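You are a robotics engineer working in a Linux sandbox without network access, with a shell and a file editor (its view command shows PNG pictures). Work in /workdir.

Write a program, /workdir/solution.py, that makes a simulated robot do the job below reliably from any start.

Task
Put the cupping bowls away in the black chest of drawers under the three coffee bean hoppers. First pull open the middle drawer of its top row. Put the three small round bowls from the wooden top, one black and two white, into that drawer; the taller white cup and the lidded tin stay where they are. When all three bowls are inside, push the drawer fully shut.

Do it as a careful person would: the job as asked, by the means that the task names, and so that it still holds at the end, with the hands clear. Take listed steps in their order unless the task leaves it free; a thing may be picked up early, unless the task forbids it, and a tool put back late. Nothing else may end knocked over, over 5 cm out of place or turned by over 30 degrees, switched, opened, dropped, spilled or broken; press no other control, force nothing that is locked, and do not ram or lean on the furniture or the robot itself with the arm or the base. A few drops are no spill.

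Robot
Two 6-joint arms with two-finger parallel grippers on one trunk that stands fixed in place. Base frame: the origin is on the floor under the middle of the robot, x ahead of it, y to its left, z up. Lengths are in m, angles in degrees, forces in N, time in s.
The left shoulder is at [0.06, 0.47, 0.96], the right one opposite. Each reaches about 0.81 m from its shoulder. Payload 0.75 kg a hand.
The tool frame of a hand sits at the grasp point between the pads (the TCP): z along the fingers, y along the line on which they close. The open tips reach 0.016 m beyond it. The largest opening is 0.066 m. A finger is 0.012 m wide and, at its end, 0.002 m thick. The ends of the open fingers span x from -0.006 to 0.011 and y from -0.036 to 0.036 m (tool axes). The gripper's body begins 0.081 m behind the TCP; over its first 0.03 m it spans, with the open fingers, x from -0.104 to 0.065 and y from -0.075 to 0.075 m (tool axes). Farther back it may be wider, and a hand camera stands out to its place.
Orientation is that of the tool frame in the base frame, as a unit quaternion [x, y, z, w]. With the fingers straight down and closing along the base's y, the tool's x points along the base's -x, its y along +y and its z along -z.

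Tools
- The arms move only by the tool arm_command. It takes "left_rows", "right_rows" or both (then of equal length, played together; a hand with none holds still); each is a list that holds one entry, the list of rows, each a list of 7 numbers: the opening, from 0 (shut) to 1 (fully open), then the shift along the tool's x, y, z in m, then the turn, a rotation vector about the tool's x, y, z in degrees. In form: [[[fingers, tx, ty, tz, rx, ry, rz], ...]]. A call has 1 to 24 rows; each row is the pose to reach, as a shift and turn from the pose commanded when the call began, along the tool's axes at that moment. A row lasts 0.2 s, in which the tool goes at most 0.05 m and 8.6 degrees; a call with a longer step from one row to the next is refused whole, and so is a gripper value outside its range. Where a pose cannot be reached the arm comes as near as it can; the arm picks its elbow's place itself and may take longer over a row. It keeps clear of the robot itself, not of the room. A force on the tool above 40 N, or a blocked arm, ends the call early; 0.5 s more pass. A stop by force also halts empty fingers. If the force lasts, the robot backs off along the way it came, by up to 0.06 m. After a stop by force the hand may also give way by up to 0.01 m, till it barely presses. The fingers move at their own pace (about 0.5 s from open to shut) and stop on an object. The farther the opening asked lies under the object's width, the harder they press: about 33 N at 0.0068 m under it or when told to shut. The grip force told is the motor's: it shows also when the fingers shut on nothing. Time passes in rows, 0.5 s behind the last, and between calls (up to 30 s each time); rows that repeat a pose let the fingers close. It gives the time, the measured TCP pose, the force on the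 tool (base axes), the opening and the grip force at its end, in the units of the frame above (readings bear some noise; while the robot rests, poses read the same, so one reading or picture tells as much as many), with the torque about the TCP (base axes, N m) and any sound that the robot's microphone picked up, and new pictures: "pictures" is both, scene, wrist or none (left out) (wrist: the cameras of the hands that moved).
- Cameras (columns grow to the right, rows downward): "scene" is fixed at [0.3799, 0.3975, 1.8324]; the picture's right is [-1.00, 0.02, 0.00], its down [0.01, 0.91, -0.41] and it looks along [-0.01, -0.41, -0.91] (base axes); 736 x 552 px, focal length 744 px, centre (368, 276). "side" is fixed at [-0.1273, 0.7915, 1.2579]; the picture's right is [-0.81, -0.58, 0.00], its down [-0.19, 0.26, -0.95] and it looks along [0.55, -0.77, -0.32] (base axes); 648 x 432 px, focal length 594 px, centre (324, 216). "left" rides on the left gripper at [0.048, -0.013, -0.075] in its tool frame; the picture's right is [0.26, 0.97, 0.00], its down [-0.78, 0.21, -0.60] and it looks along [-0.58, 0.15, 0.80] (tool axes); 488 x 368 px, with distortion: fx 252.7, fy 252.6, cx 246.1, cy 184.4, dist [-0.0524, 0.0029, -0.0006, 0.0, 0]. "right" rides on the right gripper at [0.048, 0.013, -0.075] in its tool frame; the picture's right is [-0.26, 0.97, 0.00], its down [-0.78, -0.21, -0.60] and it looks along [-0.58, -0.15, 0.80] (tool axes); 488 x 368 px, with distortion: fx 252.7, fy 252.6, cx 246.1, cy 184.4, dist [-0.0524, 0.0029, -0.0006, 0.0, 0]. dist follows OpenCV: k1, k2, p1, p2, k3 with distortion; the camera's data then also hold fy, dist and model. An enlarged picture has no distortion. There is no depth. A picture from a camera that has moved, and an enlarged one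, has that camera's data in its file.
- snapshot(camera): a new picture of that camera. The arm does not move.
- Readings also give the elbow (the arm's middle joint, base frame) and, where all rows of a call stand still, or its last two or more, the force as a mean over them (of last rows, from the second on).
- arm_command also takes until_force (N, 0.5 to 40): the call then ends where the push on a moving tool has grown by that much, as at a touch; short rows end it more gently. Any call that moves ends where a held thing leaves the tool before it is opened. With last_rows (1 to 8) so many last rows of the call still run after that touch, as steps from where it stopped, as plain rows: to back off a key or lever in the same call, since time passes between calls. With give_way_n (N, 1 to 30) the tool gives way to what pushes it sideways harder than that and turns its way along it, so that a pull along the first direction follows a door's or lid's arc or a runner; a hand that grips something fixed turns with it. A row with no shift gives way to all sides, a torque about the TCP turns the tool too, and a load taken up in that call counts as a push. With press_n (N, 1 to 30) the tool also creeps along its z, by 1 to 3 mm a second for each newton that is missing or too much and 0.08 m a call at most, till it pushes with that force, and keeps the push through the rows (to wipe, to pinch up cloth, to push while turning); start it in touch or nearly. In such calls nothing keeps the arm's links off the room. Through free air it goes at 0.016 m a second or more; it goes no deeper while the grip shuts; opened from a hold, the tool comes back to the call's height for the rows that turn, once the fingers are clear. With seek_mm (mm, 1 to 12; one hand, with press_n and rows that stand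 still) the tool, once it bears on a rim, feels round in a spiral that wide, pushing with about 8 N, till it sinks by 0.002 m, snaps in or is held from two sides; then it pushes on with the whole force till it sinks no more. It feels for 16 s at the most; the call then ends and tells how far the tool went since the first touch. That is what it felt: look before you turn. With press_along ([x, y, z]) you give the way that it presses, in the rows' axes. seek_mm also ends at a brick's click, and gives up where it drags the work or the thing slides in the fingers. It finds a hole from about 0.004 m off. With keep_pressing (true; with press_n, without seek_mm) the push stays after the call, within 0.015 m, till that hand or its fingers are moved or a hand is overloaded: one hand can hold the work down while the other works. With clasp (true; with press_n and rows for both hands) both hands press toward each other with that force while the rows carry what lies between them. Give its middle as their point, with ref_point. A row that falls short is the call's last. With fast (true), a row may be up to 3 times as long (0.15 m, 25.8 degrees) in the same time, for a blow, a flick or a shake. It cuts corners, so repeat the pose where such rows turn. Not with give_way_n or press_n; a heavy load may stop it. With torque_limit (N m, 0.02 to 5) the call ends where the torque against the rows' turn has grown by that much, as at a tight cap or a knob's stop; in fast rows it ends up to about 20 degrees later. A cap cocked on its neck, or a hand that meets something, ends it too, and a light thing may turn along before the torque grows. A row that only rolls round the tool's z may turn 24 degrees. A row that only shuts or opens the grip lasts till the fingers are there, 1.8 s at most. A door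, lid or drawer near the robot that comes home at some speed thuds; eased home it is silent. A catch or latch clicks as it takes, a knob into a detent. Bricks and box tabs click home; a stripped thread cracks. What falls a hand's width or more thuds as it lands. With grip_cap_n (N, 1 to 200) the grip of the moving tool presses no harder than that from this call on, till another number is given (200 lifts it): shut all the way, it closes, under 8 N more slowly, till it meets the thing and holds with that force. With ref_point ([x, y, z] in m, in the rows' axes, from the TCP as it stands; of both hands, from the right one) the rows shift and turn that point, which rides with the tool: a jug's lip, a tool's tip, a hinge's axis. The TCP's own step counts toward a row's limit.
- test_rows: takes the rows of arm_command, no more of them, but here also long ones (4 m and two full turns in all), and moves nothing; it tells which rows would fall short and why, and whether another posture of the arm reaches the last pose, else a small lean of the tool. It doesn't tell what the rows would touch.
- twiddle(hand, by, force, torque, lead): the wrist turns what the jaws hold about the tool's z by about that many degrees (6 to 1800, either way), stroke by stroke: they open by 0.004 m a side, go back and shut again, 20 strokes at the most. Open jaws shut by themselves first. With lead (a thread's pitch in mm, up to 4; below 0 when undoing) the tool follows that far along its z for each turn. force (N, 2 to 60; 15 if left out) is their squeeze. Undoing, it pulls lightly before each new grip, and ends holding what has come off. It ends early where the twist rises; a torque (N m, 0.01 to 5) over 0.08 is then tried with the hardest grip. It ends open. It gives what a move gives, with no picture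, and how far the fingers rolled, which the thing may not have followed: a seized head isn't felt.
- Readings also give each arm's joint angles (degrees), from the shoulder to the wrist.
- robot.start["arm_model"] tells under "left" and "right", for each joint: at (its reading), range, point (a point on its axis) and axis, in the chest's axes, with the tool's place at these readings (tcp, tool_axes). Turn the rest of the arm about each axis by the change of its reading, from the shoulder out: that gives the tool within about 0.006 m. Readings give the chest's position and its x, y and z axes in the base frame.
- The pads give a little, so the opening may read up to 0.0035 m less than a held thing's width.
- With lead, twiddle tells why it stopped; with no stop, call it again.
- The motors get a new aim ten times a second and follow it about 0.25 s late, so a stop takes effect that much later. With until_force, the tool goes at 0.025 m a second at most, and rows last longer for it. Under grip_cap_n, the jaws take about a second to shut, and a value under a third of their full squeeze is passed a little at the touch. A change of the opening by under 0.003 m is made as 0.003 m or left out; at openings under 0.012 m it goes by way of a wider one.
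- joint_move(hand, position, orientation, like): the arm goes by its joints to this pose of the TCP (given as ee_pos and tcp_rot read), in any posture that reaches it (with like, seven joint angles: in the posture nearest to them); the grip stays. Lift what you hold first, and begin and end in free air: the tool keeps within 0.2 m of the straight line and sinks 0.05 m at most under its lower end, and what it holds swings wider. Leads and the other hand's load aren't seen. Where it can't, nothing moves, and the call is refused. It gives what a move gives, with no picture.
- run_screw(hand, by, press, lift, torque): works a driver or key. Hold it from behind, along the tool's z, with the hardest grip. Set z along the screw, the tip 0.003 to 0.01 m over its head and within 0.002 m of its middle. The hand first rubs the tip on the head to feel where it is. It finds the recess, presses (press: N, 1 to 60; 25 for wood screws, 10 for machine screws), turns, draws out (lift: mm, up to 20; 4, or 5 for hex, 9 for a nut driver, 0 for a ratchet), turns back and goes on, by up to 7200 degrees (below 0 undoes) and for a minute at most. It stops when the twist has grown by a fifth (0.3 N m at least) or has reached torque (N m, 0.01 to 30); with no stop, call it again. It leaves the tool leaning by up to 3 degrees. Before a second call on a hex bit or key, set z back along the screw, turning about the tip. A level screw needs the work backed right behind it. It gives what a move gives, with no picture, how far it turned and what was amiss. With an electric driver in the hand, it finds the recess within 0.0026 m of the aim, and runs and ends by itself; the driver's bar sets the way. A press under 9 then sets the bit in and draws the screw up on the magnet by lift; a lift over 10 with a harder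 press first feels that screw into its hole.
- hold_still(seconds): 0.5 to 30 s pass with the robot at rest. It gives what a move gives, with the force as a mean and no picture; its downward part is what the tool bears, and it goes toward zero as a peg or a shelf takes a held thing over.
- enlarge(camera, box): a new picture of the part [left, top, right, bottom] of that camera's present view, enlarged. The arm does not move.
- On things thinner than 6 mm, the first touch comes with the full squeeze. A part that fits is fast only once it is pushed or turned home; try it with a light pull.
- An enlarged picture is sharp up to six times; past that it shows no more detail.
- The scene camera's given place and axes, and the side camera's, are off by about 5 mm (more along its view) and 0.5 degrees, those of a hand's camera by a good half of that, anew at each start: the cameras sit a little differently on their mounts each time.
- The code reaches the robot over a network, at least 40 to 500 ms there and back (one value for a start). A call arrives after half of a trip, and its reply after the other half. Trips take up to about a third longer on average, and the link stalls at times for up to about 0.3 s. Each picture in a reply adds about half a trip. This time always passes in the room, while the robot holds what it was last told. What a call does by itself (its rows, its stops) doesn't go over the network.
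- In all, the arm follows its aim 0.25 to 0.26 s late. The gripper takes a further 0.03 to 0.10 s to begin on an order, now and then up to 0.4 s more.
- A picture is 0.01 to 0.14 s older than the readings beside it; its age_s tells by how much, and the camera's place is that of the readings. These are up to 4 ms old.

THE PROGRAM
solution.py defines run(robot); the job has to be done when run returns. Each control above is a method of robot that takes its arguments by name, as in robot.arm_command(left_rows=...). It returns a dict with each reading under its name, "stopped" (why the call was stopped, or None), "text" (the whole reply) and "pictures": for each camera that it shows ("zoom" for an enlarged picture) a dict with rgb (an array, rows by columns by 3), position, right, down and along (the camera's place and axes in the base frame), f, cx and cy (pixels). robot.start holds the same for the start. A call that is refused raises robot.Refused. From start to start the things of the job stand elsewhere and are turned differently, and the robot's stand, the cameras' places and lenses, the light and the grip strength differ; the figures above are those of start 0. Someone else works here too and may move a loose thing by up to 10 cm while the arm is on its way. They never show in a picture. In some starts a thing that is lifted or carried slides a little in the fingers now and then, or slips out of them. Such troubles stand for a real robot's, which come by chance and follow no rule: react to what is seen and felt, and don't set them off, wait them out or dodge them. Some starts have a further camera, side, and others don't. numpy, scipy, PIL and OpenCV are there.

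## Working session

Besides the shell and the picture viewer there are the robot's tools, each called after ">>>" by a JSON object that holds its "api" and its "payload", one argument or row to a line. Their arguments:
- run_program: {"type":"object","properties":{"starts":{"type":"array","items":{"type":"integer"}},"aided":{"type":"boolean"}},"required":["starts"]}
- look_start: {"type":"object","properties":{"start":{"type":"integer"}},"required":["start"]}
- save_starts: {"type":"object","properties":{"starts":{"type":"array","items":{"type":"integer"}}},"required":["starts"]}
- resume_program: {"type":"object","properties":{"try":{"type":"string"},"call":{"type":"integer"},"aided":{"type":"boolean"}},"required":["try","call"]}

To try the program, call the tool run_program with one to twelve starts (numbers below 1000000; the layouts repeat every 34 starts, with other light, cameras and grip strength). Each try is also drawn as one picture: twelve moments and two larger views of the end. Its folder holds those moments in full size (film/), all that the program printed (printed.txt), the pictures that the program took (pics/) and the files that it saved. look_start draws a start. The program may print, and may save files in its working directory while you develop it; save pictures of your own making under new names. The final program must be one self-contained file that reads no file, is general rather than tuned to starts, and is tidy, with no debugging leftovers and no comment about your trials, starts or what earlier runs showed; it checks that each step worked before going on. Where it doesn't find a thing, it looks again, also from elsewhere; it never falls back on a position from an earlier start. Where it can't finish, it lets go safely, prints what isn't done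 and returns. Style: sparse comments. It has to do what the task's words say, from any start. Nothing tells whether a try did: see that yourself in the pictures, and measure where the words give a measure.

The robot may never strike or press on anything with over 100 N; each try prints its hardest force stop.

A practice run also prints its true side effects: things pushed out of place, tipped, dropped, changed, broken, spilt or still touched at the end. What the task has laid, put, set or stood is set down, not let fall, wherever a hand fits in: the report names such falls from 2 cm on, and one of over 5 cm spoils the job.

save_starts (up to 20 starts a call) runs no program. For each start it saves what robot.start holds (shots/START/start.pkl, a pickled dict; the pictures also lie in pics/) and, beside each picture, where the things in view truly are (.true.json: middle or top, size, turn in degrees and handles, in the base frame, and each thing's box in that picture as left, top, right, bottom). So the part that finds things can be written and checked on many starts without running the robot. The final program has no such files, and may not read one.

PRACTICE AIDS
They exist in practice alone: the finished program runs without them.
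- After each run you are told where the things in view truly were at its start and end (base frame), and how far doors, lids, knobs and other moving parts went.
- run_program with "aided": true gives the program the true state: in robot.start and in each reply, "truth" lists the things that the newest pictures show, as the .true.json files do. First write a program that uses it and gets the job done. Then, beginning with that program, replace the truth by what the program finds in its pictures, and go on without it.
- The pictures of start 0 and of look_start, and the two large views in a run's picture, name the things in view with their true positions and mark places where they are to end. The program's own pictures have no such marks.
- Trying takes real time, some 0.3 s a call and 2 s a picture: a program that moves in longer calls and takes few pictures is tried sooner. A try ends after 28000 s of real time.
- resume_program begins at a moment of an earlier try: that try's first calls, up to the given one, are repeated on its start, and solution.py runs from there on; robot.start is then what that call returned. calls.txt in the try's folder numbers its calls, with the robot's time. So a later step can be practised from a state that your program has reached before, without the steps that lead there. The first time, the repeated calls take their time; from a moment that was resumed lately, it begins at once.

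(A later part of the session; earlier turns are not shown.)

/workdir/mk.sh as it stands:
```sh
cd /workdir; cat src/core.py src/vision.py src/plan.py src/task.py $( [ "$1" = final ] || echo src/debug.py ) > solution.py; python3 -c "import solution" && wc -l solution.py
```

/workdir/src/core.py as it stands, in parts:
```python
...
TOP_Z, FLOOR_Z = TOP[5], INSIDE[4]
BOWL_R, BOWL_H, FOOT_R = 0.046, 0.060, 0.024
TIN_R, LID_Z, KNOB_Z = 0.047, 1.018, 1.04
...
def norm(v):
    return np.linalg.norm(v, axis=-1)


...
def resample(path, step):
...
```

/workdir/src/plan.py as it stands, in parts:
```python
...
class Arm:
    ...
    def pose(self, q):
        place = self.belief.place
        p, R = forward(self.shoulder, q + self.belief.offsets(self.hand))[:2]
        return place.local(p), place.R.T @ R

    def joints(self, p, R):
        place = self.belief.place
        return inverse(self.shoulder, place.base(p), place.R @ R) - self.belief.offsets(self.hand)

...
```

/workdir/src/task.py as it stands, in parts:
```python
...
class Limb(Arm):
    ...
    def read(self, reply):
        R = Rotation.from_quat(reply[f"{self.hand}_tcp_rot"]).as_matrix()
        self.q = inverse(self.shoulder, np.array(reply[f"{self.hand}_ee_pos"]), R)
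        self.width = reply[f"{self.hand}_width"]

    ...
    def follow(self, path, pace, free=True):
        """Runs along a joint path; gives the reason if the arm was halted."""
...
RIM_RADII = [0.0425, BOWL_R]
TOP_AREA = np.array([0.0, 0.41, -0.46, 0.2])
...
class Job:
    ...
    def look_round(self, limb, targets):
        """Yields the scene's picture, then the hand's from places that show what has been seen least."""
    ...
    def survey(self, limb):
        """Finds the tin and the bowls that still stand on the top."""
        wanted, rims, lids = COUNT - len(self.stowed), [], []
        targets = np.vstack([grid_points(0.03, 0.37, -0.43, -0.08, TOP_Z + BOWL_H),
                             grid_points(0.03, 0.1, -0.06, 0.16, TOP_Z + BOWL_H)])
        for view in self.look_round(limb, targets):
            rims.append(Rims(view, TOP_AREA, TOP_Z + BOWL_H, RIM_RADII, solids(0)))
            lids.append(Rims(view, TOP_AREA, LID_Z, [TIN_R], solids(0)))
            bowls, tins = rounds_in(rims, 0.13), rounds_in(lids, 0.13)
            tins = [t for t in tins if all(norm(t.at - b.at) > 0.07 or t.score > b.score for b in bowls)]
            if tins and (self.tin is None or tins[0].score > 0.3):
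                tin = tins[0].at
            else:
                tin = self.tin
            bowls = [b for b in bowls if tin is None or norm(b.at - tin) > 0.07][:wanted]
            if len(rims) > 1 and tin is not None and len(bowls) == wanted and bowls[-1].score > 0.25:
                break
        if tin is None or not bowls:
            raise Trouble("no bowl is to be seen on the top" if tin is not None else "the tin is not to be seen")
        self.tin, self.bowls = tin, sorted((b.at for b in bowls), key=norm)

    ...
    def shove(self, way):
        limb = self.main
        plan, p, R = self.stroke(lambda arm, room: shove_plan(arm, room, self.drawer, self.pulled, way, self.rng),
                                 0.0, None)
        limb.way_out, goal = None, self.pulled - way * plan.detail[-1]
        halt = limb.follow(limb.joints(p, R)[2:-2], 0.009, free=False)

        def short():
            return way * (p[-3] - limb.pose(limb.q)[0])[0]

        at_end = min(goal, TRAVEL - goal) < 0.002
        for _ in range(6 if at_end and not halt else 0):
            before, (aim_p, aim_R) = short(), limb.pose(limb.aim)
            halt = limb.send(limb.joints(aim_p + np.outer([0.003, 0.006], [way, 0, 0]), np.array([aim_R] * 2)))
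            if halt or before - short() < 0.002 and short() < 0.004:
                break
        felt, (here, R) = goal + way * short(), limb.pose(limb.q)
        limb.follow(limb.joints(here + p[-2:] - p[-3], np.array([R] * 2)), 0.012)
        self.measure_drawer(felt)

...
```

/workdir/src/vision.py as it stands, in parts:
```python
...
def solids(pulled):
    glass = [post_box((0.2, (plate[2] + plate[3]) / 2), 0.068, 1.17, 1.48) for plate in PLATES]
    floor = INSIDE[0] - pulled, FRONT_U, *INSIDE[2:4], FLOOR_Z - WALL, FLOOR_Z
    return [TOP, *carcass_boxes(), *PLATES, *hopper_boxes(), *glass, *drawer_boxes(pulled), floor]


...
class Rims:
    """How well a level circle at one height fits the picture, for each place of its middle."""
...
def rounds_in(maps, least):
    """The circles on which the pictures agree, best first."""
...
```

```bash
cd /workdir && grep -v '^$' runs/012_start2/printed.txt | cut -c1-170 | grep -v nudge | head -190
```

```text
   0.0 PARK left
   0.0    route ends [35, 35] ('gap', 35, 'len', 57) [0, -30, 105, 0, 105, 0]
   5.2    mv l at [-775, 380, 1129] err [1, 0, 2] [1, 0, 0] F [5, 7, 9] w 66 lead [3, -9, 6, -3, -1, 4] 
   5.2 PARK right
   5.2    route ends [35, 35] ('gap', 35, 'len', 180) [0, -30, 105, 0, 105, 0]
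   7.6    mv r at [-110, -283, 1130] err [-1, -1, 2] [1, -1, 0] F [7, 6, 8] w 66 lead [-3, -5, 4, -4, -3, 0] 
   7.6 MEASURE_DRAWER 0.0
   7.6   plan viewpoint w 735 gap 35 [0.21, 0.21, 1.37, 0.19, 1.57, 0.23]
   7.6    route ends [35, 35] ('gap', 35, 'len', 261) [12, 12, 79, 11, 90, 13]
  13.3    mv r at [-50, -47, 1043] err [-1, 0, 2] [0, 0, 0] F [-7, -12, -4] w 66 lead [2, 7, -6, 2, -5, 1] 
  13.3   look 0 right sc 91 0.51 chg [-20, -11, 0] [12, -28, 2] pulled 0 place [543, -352] -45.0 off [9, -18, 20, -16, -25, 0]
  13.3 PULL_HANDLE
  13.3   plan pull_plan w 107 gap 30 [1.0, 0.0, 1.05, 0.0, -0.0, -0.0, 0.23]
  13.3    route ends [35, 35] ('gap', 35, 'len', 222) [43, 39, 100, -69, 70, 45]
  20.1    mv r at [-78, 1, 832] err [0, 1, -2] [0, 0, 0] F [0, 3, 5] w 40 lead [3, 3, 8, -6, -3, 5] 
  20.1   look 1 right sc 42 0.53 chg [-9, -1, -6] [-4, -1, 3] pulled 0 place [549, -351] -44.9 off [9, -9, 15, -17, -29, -1]
  22.0    mv r at [-76, 1, 831] err [2, 1, -3] [0, 0, 0] F [-2, -3, -4] w 40 lead [0, -13, -1, -4, 4, 3] 
  23.1    mv r at [-78, -3, 828] err [0, -3, -6] [-1, 0, 0] F [2, 14, -9] w 40 lead [3, -19, 5, 3, 0, 2] 
  24.2    mv r at [-79, 0, 833] err [-1, 0, -1] [0, 0, 0] F [0, 4, -8] w 40 lead [2, -20, 1, -2, -3, 2] 
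  26.1    mv r at [-36, -1, 808] err [-1, -1, 0] [0, 0, 0] F [-3, -12, 7] w 40 lead [-2, 4, -2, -4, -4, 5] 
  26.1   look 2 right sc 27 0.48 chg [-1, 0, -1] [-1, -3, 1] pulled 0 place [549, -351] -44.9 off [9, -8, 14, -17, -28, -1]
  27.3    mv r at [-35, 1, 808] err [0, 1, -1] [0, 0, 0] F [-4, -9, 4] w 40 lead [-1, 1, 0, -2, -2, 6] 
  29.2    mv r at [0, -1, 787] err [0, -1, -2] [0, 0, 0] F [-4, -12, 8] w 40 lead [-1, 5, -4, -2, 1, 4] 
  30.5    jaws 0.0 w 0.0067
  35.4    mv r at [-216, -1, 790] err [14, -1, 1] [-1, -1, -1] F [16, -15, 8] w 7 lead [19, 1, -2, 9, -4, 13] 
  36.3    mv r at [-216, -1, 790] err [-1, 0, 0] [0, 0, 0] F [3, 5, 1] w 7 lead [11, -2, 4, 2, -5, 13] 
  37.5    jaws 0.4 w 0.0267
  39.8    mv r at [-246, -1, 826] err [0, -1, 0] [0, 0, 0] F [-4, 14, -10] w 27 lead [2, -21, 4, 4, 0, -3] 
  39.8 MEASURE_DRAWER 0.21575084449669144
  39.8   plan viewpoint w 981 gap 35 [0.5, 0.14, 1.44, 0.24, 1.41, 1.29]
  39.8    route ends [25, 35] ('gap', 25, 'len', 242) [29, 8, 82, 14, 81, 74]
  46.2    mv r at [-189, 1, 1055] err [-2, -2, 3] [0, 0, 0] F [5, 18, 6] w 66 lead [-3, -16, 4, 5, -4, 0] 
  46.2   look 3 right sc 85 0.47 chg [-2, 4, 1] [2, -1, -2] pulled 218 place [549, -353] -44.8 off [9, -7, 11, -18, -29, -2]
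  46.2 SURVEY right
  46.2   look 4 scene sc 60 0.48 chg [1, -2, 2] [1, 1, 0] pulled 218 place [549, -353] -44.8 off 
  46.2     rounds [(0.41, [64, -156]), (0.3, [58, -339]), (0.27, [200, -413])]
  46.2     rounds [(0.37, [43, -304]), (0.27, [179, -371]), (0.18, [49, -123])]
  46.2   plan viewpoint w 877 gap 35 [-0.49, -0.15, 1.5, 0.45, 1.13, 1.87]
  46.2    route ends [35, 35] ('gap', 34, 'len', 419) [-28, -9, 86, 26, 65, 107]
  56.3    mv r at [126, -232, 1190] err [0, -1, -2] [0, 1, 0] F [-11, -3, -9] w 66 lead [3, 2, -3, -5, -11, 4] 
  56.3   look 5 right sc 33 0.41 chg [3, -6, -1] [4, 3, 3] pulled 217 place [550, -352] -44.8 off [9, -7, 11, -18, -28, -2]
  56.3     rounds [(0.69, [65, -157]), (0.6, [59, -341]), (0.58, [201, -413])]
  56.3     rounds [(0.41, [43, -304]), (0.33, [180, -371]), (0.22, [295, -258]), (0.17, [49, -123])]
  56.3  bowls [[65, -157], [59, -341], [201, -413]] tin [295, -258] base [[485, -509], [352, -635], [402, -786]]
  56.3   plan stow_plan w 9 gap 14 [1.0, 0.01, -0.0, 5.48, 0.67, -0.08, 0.08, -0.01, -0.0]
  56.3 TAKE right 0 1.0 0.6725987278955221
  56.3    route ends [35, 35] ('gap', 35, 'len', 193) [1, -14, 122, -30, 44, 69]
  67.8    mv r at [42, -203, 1022] err [-1, 2, 4] [1, 0, 1] F [9, 8, 2] w 40 lead [4, -11, 4, -12, -3, 2] 
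  67.8   look 6 right sc 25 0.47 chg [0, -1, 0] [0, -1, -1] pulled 217 place [551, -352] -44.8 off [9, -6, 10, -18, -28, -2]
  67.8     near 0.34 [67, -158] moved [2, -1] shown 0.67
  70.0    mv r at [55, -202, 990] err [-1, 2, 2] [0, -1, 1] F [0, 1, 7] w 40 lead [-1, 4, 2, -5, 0, 1] 
  70.8    mv r at [56, -204, 987] err [-1, 0, -1] [0, 0, 0] F [-7, -6, -1] w 40 lead [1, 5, -4, -10, 4, 7] 
  70.8   look 7 right sc 25 0.52 chg [0, -1, -1] [1, 0, 0] pulled 217 place [551, -352] -44.8 off [8, -6, 10, -17, -28, -2]
  70.8     near 0.31 [67, -158] moved [0, 0] shown 0.6
  73.1    mv r at [67, -200, 957] err [0, 1, 0] [0, 0, 0] F [-1, 1, 7] w 40 lead [0, 5, 3, -13, 0, 11] 
  74.4    jaws 0.0 w 0.0067
  76.2    mv r at [67, -202, 980] err [-1, -1, -2] [0, 0, 0] F [2, 1, -12] w 7 lead [0, -17, -4, -6, 1, 4] 
  76.2     grip sc 21 0.55 tilt 38 lean 3 centre [5, 43, 3]
  76.2   look 8 right sc 0 0.0 chg [0, 0, 0] [0, 0, 0] pulled 217 place [551, -352] -44.8 off [8, -6, 10, -17, -28, -2]
  76.2 STOW 2
  76.2    route ends [23, 35] ('gap', 23, 'len', 314) [36, 37, 54, -19, 104, 112]
  82.3    mv r at [-123, 38, 973] err [1, 1, -2] [0, -1, 0] F [-4, -24, -6] w 6 lead [-2, 2, -6, 3, 4, 2] 
  82.3     grip sc 33 0.59 tilt 38 lean 3 centre [7, 44, 0]
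  82.3   look 9 right sc 28 0.44 chg [0, 2, 1] [-4, 2, 1] pulled 218 place [551, -351] -44.8 off [8, -6, 9, -17, -28, -3]
  86.9    mv r at [-72, -3, 853] err [1, 0, 2] [0, 0, -1] F [0, 3, 3] w 6 lead [-1, 3, 6, -7, -5, 5] 
  86.9     grip sc 35 0.62 tilt 37 lean 3 centre [8, 44, 0]
  86.9   look 10 right sc 5 0.36 chg [1, 3, 0] [0, 1, 4] pulled 218 place [551, -351] -44.8 off [8, -6, 9, -17, -28, -3]
  90.3    mv r at [-30, -18, 783] err [2, 1, 2] [0, -1, 0] F [-5, -18, 4] w 6 lead [-2, 1, -1, -7, 0, 6] 
  91.4    mv r at [-33, -19, 779] err [-1, 0, -2] [0, 0, 0] F [3, 9, -2] w 6 lead [-1, -10, 7, -3, -2, 3] 
  92.5    mv r at [-34, -22, 780] err [-2, -3, -1] [-1, 0, 0] F [1, 3, -7] w 6 lead [1, -19, 6, -8, -3, 3] 
  93.5    mv r at [-31, -20, 780] err [0, 0, -1] [0, 0, 0] F [-2, -1, -8] w 6 lead [-1, -20, -1, -7, -3, 5] 
  97.1    mv r at [-28, -22, 757] err [-1, 2, 0] [0, 0, 1] F [-4, -18, 4] w 6 lead [0, 2, -3, -4, 2, 6] 
  98.4    jaws 0.3 w 0.0194
 101.6    mv r at [-32, -21, 778] err [0, -2, -3] [0, 0, 0] F [5, 18, -9] w 19 lead [-2, -20, 4, -1, -1, -2] 
 106.3    mv r at [-121, 25, 974] err [1, 0, -1] [0, -1, 1] F [1, 0, -8] w 19 lead [1, -22, -3, -1, 1, 0] 
 106.3 INSPECT_DRAWER
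 106.3   look 11 scene sc 65 0.5 chg [0, -2, 1] [1, 0, 0] pulled 218 place [551, -351] -44.8 off 
 106.3     rounds [(0.16, [6, 4])]
 106.3   plan viewpoint w 1096 gap 35 [0.5, 0.62, 1.03, -0.14, 1.5, 1.94]
 106.3    route ends [35, 35] ('gap', 35, 'len', 59) [29, 35, 59, -8, 86, 111]
 110.1    mv r at [-89, 68, 952] err [2, -1, 2] [0, 0, 0] F [-6, -20, -2] w 66 lead [0, 1, 0, 1, -8, 1] 
 110.1   look 12 right sc 102 0.48 chg [-1, 1, -3] [0, -6, -1] pulled 216 place [551, -352] -44.8 off [9, -3, 7, -18, -27, -2]
 110.1     rounds [(0.72, [8, 3])]
 110.1  stowed [[6, 3]] expected [[13, -3]]
 110.1 SURVEY right
 110.1   look 13 scene sc 59 0.49 chg [1, 0, -1] [0, 0, 0] pulled 217 place [551, -352] -44.8 off 
 110.1     rounds [(0.29, [59, -339]), (0.27, [200, -413])]
 110.1     rounds [(0.36, [43, -304]), (0.27, [179, -371])]
 110.1   plan viewpoint w 802 gap 35 [-0.3, -0.05, 1.33, 0.14, 1.24, 2.11]
 110.1    route ends [35, 35] ('gap', 31, 'len', 446) [-17, -3, 76, 8, 71, 121]
 120.2    mv r at [124, -196, 1189] err [-1, -1, -2] [0, 0, 0] F [-11, -5, -9] w 66 lead [3, 4, -9, -5, -3, 4] 
 120.2   look 14 right sc 23 0.38 chg [3, -4, 0] [5, 2, 3] pulled 217 place [551, -351] -44.8 off [9, -3, 7, -18, -27, -2]
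 120.2     rounds [(0.58, [59, -341]), (0.55, [201, -413])]
 120.2     rounds [(0.44, [44, -304]), (0.33, [180, -370]), (0.22, [295, -258])]
 120.2  bowls [[59, -341], [201, -413]] tin [295, -258] base [[352, -635], [403, -785]]
 120.2 ORDER_FRONT
 120.2   plan stow_plan w 8 gap 16 [1.0, -0.09, -0.05, 3.14, 0.19, -0.17, 0.02, 0.0, -0.01]
 120.2   plan stow_plan w 9 gap 16 [-1.0, -0.09, 0.05, 2.76, 0.18, 0.18, 0.01, -0.0, 0.01]
 120.2   plan stow_plan w 10 gap 18 [1.0, -0.09, -0.06, 3.56, 0.34, -0.05, 0.05, -0.01, -0.01]
 120.2 TAKE right 0 1.0 0.336275448736912
 120.2    route ends [35, 35] ('gap', 35, 'len', 269) [-45, -20, 120, 13, 63, -1]
 145.4    mv r at [46, -390, 1023] err [-2, 0, 2] [0, 0, 0] F [13, 2, 4] w 40 lead [1, -14, 3, -6, -4, 1] 
 145.4   look 15 right sc 10 0.38 chg [-1, 2, 0] [1, -1, -4] pulled 217 place [551, -352] -44.8 off [9, -5, 8, -17, -27, -2]
 145.4     near 0.26 [58, -339] moved [-1, 2] shown 0.61
 147.6    mv r at [52, -385, 987] err [0, -1, -2] [0, 0, 0] F [-1, -2, 7] w 40 lead [5, 2, 2, -8, -5, 6] 
 148.7    mv r at [53, -385, 989] err [1, 0, -1] [0, 0, 0] F [3, 0, -9] w 40 lead [6, -15, -4, -9, -4, 10] 
 148.7   look 16 right sc 7 0.39 chg [-1, 1, -2] [-1, -3, -1] pulled 217 place [551, -352] -44.8 off [9, -5, 8, -17, -27, -2]
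 148.7     near 0.24 [58, -338] moved [0, 1] shown 0.56
 150.9    mv r at [57, -379, 958] err [0, 2, 1] [0, 0, 0] F [1, 0, 7] w 40 lead [2, 3, 2, -9, -5, 5] 
 151.8    mv r at [57, -380, 956] err [0, 0, -1] [0, 0, 0] F [0, 2, 6] w 40 lead [1, 2, 0, -12, -2, 8] 
 153.1    jaws 0.0 w 0.0032
 155.0    mv r at [58, -381, 981] err [0, -1, -1] [0, 0, 0] F [3, 2, -11] w 3 lead [4, -16, -8, -13, 0, 12] 
 155.0     grip sc 21 0.51 tilt 18 lean 7 centre [-1, 41, 4]
 155.0   look 17 right sc 6 0.36 chg [-2, 1, 0] [2, -1, -1] pulled 217 place [551, -352] -44.8 off [9, -5, 8, -17, -27, -2]
 155.0 STOW 1
 155.0    route ends [27, 35] ('gap', 23, 'len', 474) [24, 31, 62, -3, 102, -133]
 167.2    mv r at [-86, 0, 976] err [2, 2, 1] [0, -1, -1] F [-8, -20, -7] w 3 lead [2, 0, -2, -4, 2, -5] 
 167.2     grip sc 19 0.44 tilt 14 lean 9 centre [-4, 42, 2]
 167.2   look 18 right sc 7 0.32 chg [0, 5, -1] [1, -2, 3] pulled 217 place [551, -352] -44.8 off [9, -5, 8, -17, -27, -2]
 171.4    mv r at [-95, 2, 869] err [1, 2, 2] [0, -1, 0] F [0, 3, 4] w 3 lead [0, 3, 5, 1, -3, 5] 
 171.4     grip sc 23 0.47 tilt 13 lean 9 centre [-4, 42, 1]
 171.4   look 19 right sc 5 0.33 chg [2, -1, 2] [-3, -2, 0] pulled 217 place [551, -352] -44.8 off [9, -5, 8, -17, -27, -2]
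 174.9    mv r at [-102, -12, 781] err [-2, -1, -1] [0, 0, 1] F [-7, -14, 3] w 3 lead [-3, 1, 0, 2, -4, -2] 
 176.0    mv r at [-100, -11, 782] err [0, 0, -1] [0, 0, -1] F [-4, -8, -2] w 3 lead [-3, -10, 0, 1, -4, 3] 
 178.5    mv r at [-104, -16, 762] err [0, 3, 3] [1, 0, 0] F [-6, -11, 5] w 3 lead [-3, 5, -1, 1, -2, -6] 
 179.7    jaws 0.3 w 0.0203
 182.8    mv r at [-100, -14, 779] err [1, -2, -4] [-1, 0, 0] F [0, -1, -9] w 20 lead [2, -21, -1, -4, 1, 2] 
 187.1    mv r at [-92, -2, 977] err [1, 0, 2] [0, 0, 0] F [5, 11, -2] w 20 lead [1, -21, 1, -1, -1, 0] 
 187.1 INSPECT_DRAWER
 187.1   look 20 scene sc 65 0.51 chg [1, -3, -1] [1, 0, 0] pulled 217 place [551, -352] -44.8 off 
 187.1     rounds [(0.11, [-92, -44])]
 187.1   plan viewpoint w 1092 gap 35 [0.59, 0.59, 1.08, -0.47, 1.61, -2.27]
 187.1    route ends [35, 35] ('gap', 35, 'len', 46) [34, 34, 62, -27, 92, -130]
 191.6    mv r at [-80, 42, 973] err [-1, -1, -1] [0, 0, 0] F [-4, -19, -3] w 66 lead [2, 0, 2, -6, -6, -1] 
 191.6   look 21 right sc 57 0.41 chg [0, 2, 0] [3, 0, -1] pulled 217 place [551, -352] -44.8 off [9, -4, 8, -18, -28, -2]
 191.6     rounds [(0.59, [7, 4]), (0.57, [-88, -57])]
 191.6  stowed [[6, 4], [-89, -57]] expected [[-91, -55], [6, 3]]
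 191.6 SURVEY right
 191.6   look 22 scene sc 66 0.5 chg [0, -1, 1] [1, 0, 0] pulled 218 place [551, -352] -44.8 off 
 191.6     rounds [(0.27, [200, -413])]
 191.6     rounds [(0.27, [179, -371])]
 191.6   plan viewpoint w 757 gap 35 [0.14, 0.05, 1.18, -0.74, 1.81, -1.68]
 191.6    route ends [35, 35] ('gap', 35, 'len', 379) [8, 3, 67, -42, 104, -96]
 201.8    mv r at [61, -217, 1211] err [0, -3, 1] [0, 0, 0] F [1, 2, -7] w 66 lead [0, -15, -4, -9, 3, 3] 
 201.8   look 23 right sc 40 0.38 chg [0, 1, 0] [0, 0, -2] pulled 217 place [551, -352] -44.8 off [9, -4, 8, -18, -27, -2]
 201.8     rounds [(0.51, [199, -411])]
 201.8     rounds [(0.43, [290, -257]), (0.33, [179, -372])]
 201.8  bowls [[199, -411]] tin [290, -257] base [[403, -784]]
 201.8   plan stow_plan w 8 gap 16 [-1.0, -0.09, 0.05, 2.74, 0.33, 0.18, -0.04, -0.01, 0.01]
 201.8 TAKE right 0 -1.0 0.33028179309261996
 201.8    route ends [35, 35] ('gap', 34, 'len', 274) [-31, 9, 88, -14, 70, 18]
 215.5    mv r at [188, -361, 1019] err [-1, 0, -1] [0, 0, 1] F [-1, 1, 5] w 40 lead [-1, 1, 1, -9, -4, 8] 
 215.5   look 24 right sc 5 0.55 chg [0, 1, 0] [1, 0, 1] pulled 217 place [551, -352] -44.8 off [9, -4, 8, -18, -27, -2]
 215.5     near 0.31 [201, -412] moved [1, -1] shown 0.88
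 217.7    mv r at [195, -366, 988] err [0, 0, -1] [0, 0, 0] F [1, 1, 6] w 40 lead [1, 1, 2, -13, -1, 7] 
 217.7   look 25 right sc 5 0.46 chg [0, 1, 0] [1, 0, 1] pulled 217 place [551, -352] -44.8 off [9, -4, 8, -18, -27, -2]
 217.7     near 0.29 [201, -412] moved [0, 0] shown 0.79
 220.0    mv r at [200, -369, 957] err [-1, 0, 0] [0, 0, 0] F [1, 1, 6] w 40 lead [0, 3, -1, -12, 0, 7] 
 221.4    jaws 0.0 w 0.0038
 223.3    mv r at [199, -367, 972] err [-1, 2, -10] [1, 1, 0] F [2, 2, -11] w 4 lead [0, -25, -5, -9, -1, -1] 
 224.4    mv r at [201, -369, 983] err [0, 0, 1] [0, 0, 0] F [7, 1, -7] w 4 lead [3, -24, -3, -13, -3, 6] 
 224.4     grip sc 7 0.37 tilt 18 lean -2 centre [5, -43, 4]
 224.4   look 26 right sc -1 0.33 chg [-1, 0, -2] [-2, 5, 1] pulled 217 place [551, -352] -44.8 off [9, -4, 8, -18, -27, -2]
 224.4 STOW 0
 224.4    route ends [30, 35] ('gap', 30, 'len', 500) [19, 25, 72, 15, 93, -86]
 234.0    mv r at [-110, -1, 974] err [3, 0, -1] [0, -1, 0] F [-9, -17, -7] w 3 lead [2, 0, -1, -2, -1, -4] 
 234.0     grip sc 10 0.36 tilt 9 lean -6 centre [5, -43, 1]
 234.0   look 27 right sc 21 0.42 chg [1, -2, 1] [-4, -3, -1] pulled 217 place [550, -352] -44.8 off [9, -4, 8, -18, -27, -1]
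 239.2    mv r at [-93, 5, 856] err [1, 2, 4] [0, 0, 1] F [0, 0, 4] w 3 lead [-2, 0, 8, 2, -10, -2] 
 240.0    mv r at [-94, 3, 851] err [0, 0, -1] [0, 0, -1] F [2, 4, 4] w 3 lead [-2, -4, 8, 0, -8, 3] 
 240.0     grip sc 24 0.48 tilt 12 lean -6 centre [4, -43, 1]
 240.0   look 28 right sc -2 0.26 chg [1, -2, 2] [-1, -4, -4] pulled 217 place [550, -352] -44.8 off [9, -4, 8, -18, -27, -1]
 243.3    mv r at [-98, 13, 790] err [0, 0, 0] [0, 0, 0] F [-9, -14, 3] w 3 lead [-2, 1, -2, 0, -6, -5] 
 245.2    mv r at [-98, 18, 768] err [2, 0, 1] [0, 0, 0] F [-7, -17, 4] w 3 lead [2, 2, -1, -5, -1, 3] 
 247.3    jaws 0.3 w 0.0203
 250.2    mv r at [-98, 15, 792] err [1, 2, 2] [0, 0, 0] F [8, 18, -8] w 20 lead [-3, -23, 11, 4, -7, -7] 
 254.5    mv r at [-111, -4, 977] err [2, -1, 2] [0, -1, 0] F [1, 1, -9] w 20 lead [3, -19, -4, -4, 2, 1] 
 254.5 INSPECT_DRAWER
 254.5   look 29 scene sc 68 0.51 chg [1, -1, 0] [0, 0, 0] pulled 218 place [550, -352] -44.8 off 
 254.5     rounds [(0.39, [-84, 45]), (0.16, [2, 13])]
 254.5   plan viewpoint w 1092 gap 35 [0.49, 0.31, 1.48, -0.31, 1.5, -1.2]
 254.5    route ends [35, 35] ('gap', 35, 'len', 50) [28, 18, 85, -18, 86, -69]
 259.4    mv r at [-84, -47, 973] err [-1, -2, -1] [0, 0, 0] F [6, 15, -1] w 66 lead [3, -18, 9, -7, -1, 5] 
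 259.4   look 30 right sc 38 0.39 chg [-2, 1, 3] [5, -2, 1] pulled 218 place [550, -352] -44.8 off [9, -4, 8, -18, -27, -1]
 259.4     rounds [(0.85, [-84, 47]), (0.69, [6, 3]), (0.61, [-90, -54])]
 259.4  stowed [[-84, 47], [6, 3], [-90, -54]] expected [[-91, 50], [6, 4], [-89, -57]]
 259.4 SHOVE 1
 259.4   plan shove_plan w 30 gap 21 [0.01, 1.3, -0.02, -0.0, 0.07, 0.0, 0.0, 0.83, 0.22]
 259.4    route ends [35, 24] ('gap', 24, 'len', 234) [69, 49, 86, -59, 98, 140]
 271.3    mv r at [-265, 2, 846] err [2, 1, 1] [0, -1, 1] F [3, -4, 4] w 0 lead [4, 1, 5, 1, 0, 7] 
```

View /workdir/runs/012_start2/film.png

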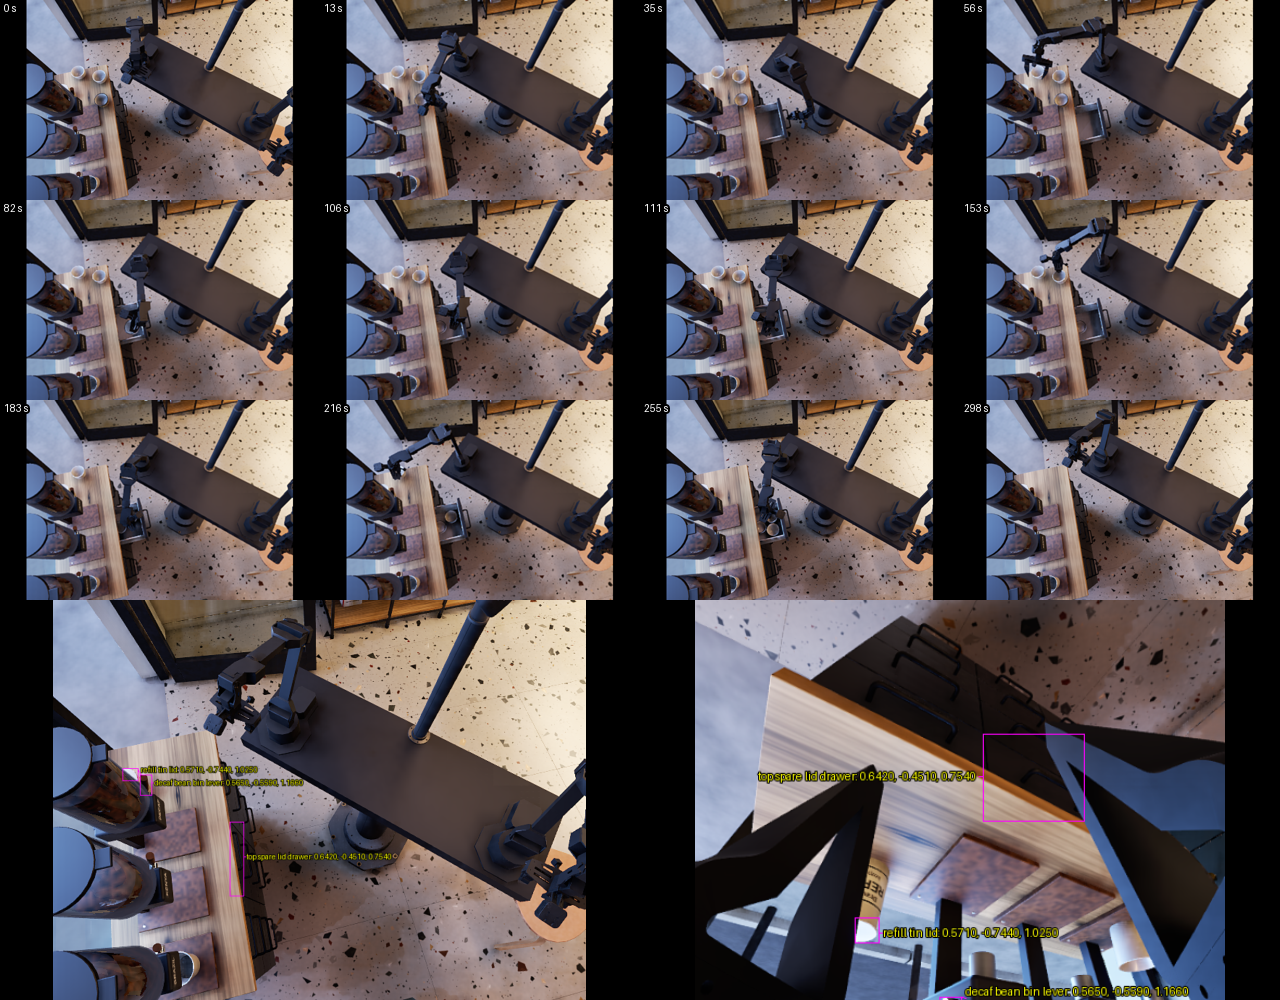

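```bash
cd /workdir && python3 - <<'EOF'
t=open('src/task.py').read()
i=t.index('        for view in self.look_round(limb, targets):\n            rims.append(Rims(view, TOP_AREA');j=t.index('        if tin is None or not bowls')
t=t[:i]+'''        for view in self.look_round(limb, targets):
            rims.append(Rims(view, TOP_AREA, TOP_Z + BOWL_H, RIM_RADII, solids(0)))
            if len(rims) == 1:
                continue
            # From the far scene camera a rim and the lid look alike, so the lid is sought from the hand alone.
            lids.append(Rims(view, TOP_AREA, LID_Z, [TIN_R], solids(0)))
            bowls, tins = rounds_in(rims, 0.13), rounds_in(lids, 0.16 if self.tin is None else 0.3)
            tin = tins[0].at if tins else self.tin
            bowls = [b for b in bowls if tin is None or norm(b.at - tin) > 0.07][:wanted]
            if tin is not None and len(bowls) == wanted and bowls[-1].score > 0.25:
                break
'''+t[j:]
t=t.replace('''        halt = limb.follow(limb.joints(p, R)[2:-2], 0.009, free=False)

        def short():
            return way * (p[-3] - limb.pose(limb.q)[0])[0]

''','''
        def short(q=None):
            return way * (p[-3] - limb.pose(limb.q if q is None else q)[0])[..., 0]

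        path = resample(limb.joints(p, R)[2:-2], 0.004)
        ease = max(1, int(np.argmax(short(path) < 0.015)))
        halt = limb.follow(path[:ease], 0.009, free=False) or limb.follow(path[ease:], 0.002, free=False)
''')
open('src/task.py','w').write(t)
EOF
sh mk.sh
cat > rep.sh <<'EOF'
# short digest of a try
for d in "$@"; do echo "== $d"; grep -v '^$' runs/$d/printed.txt | grep -E "Trying|Not done|Done|Traceback|Error|SOUND|hop|bowls \[|stowed \[|plan (stow|pull|shove)|TAKE|SET_DOWN|halt|short by|force|cpu|none|near" | cut -c1-150; done
EOF
```

```text
1510 solution.py
```

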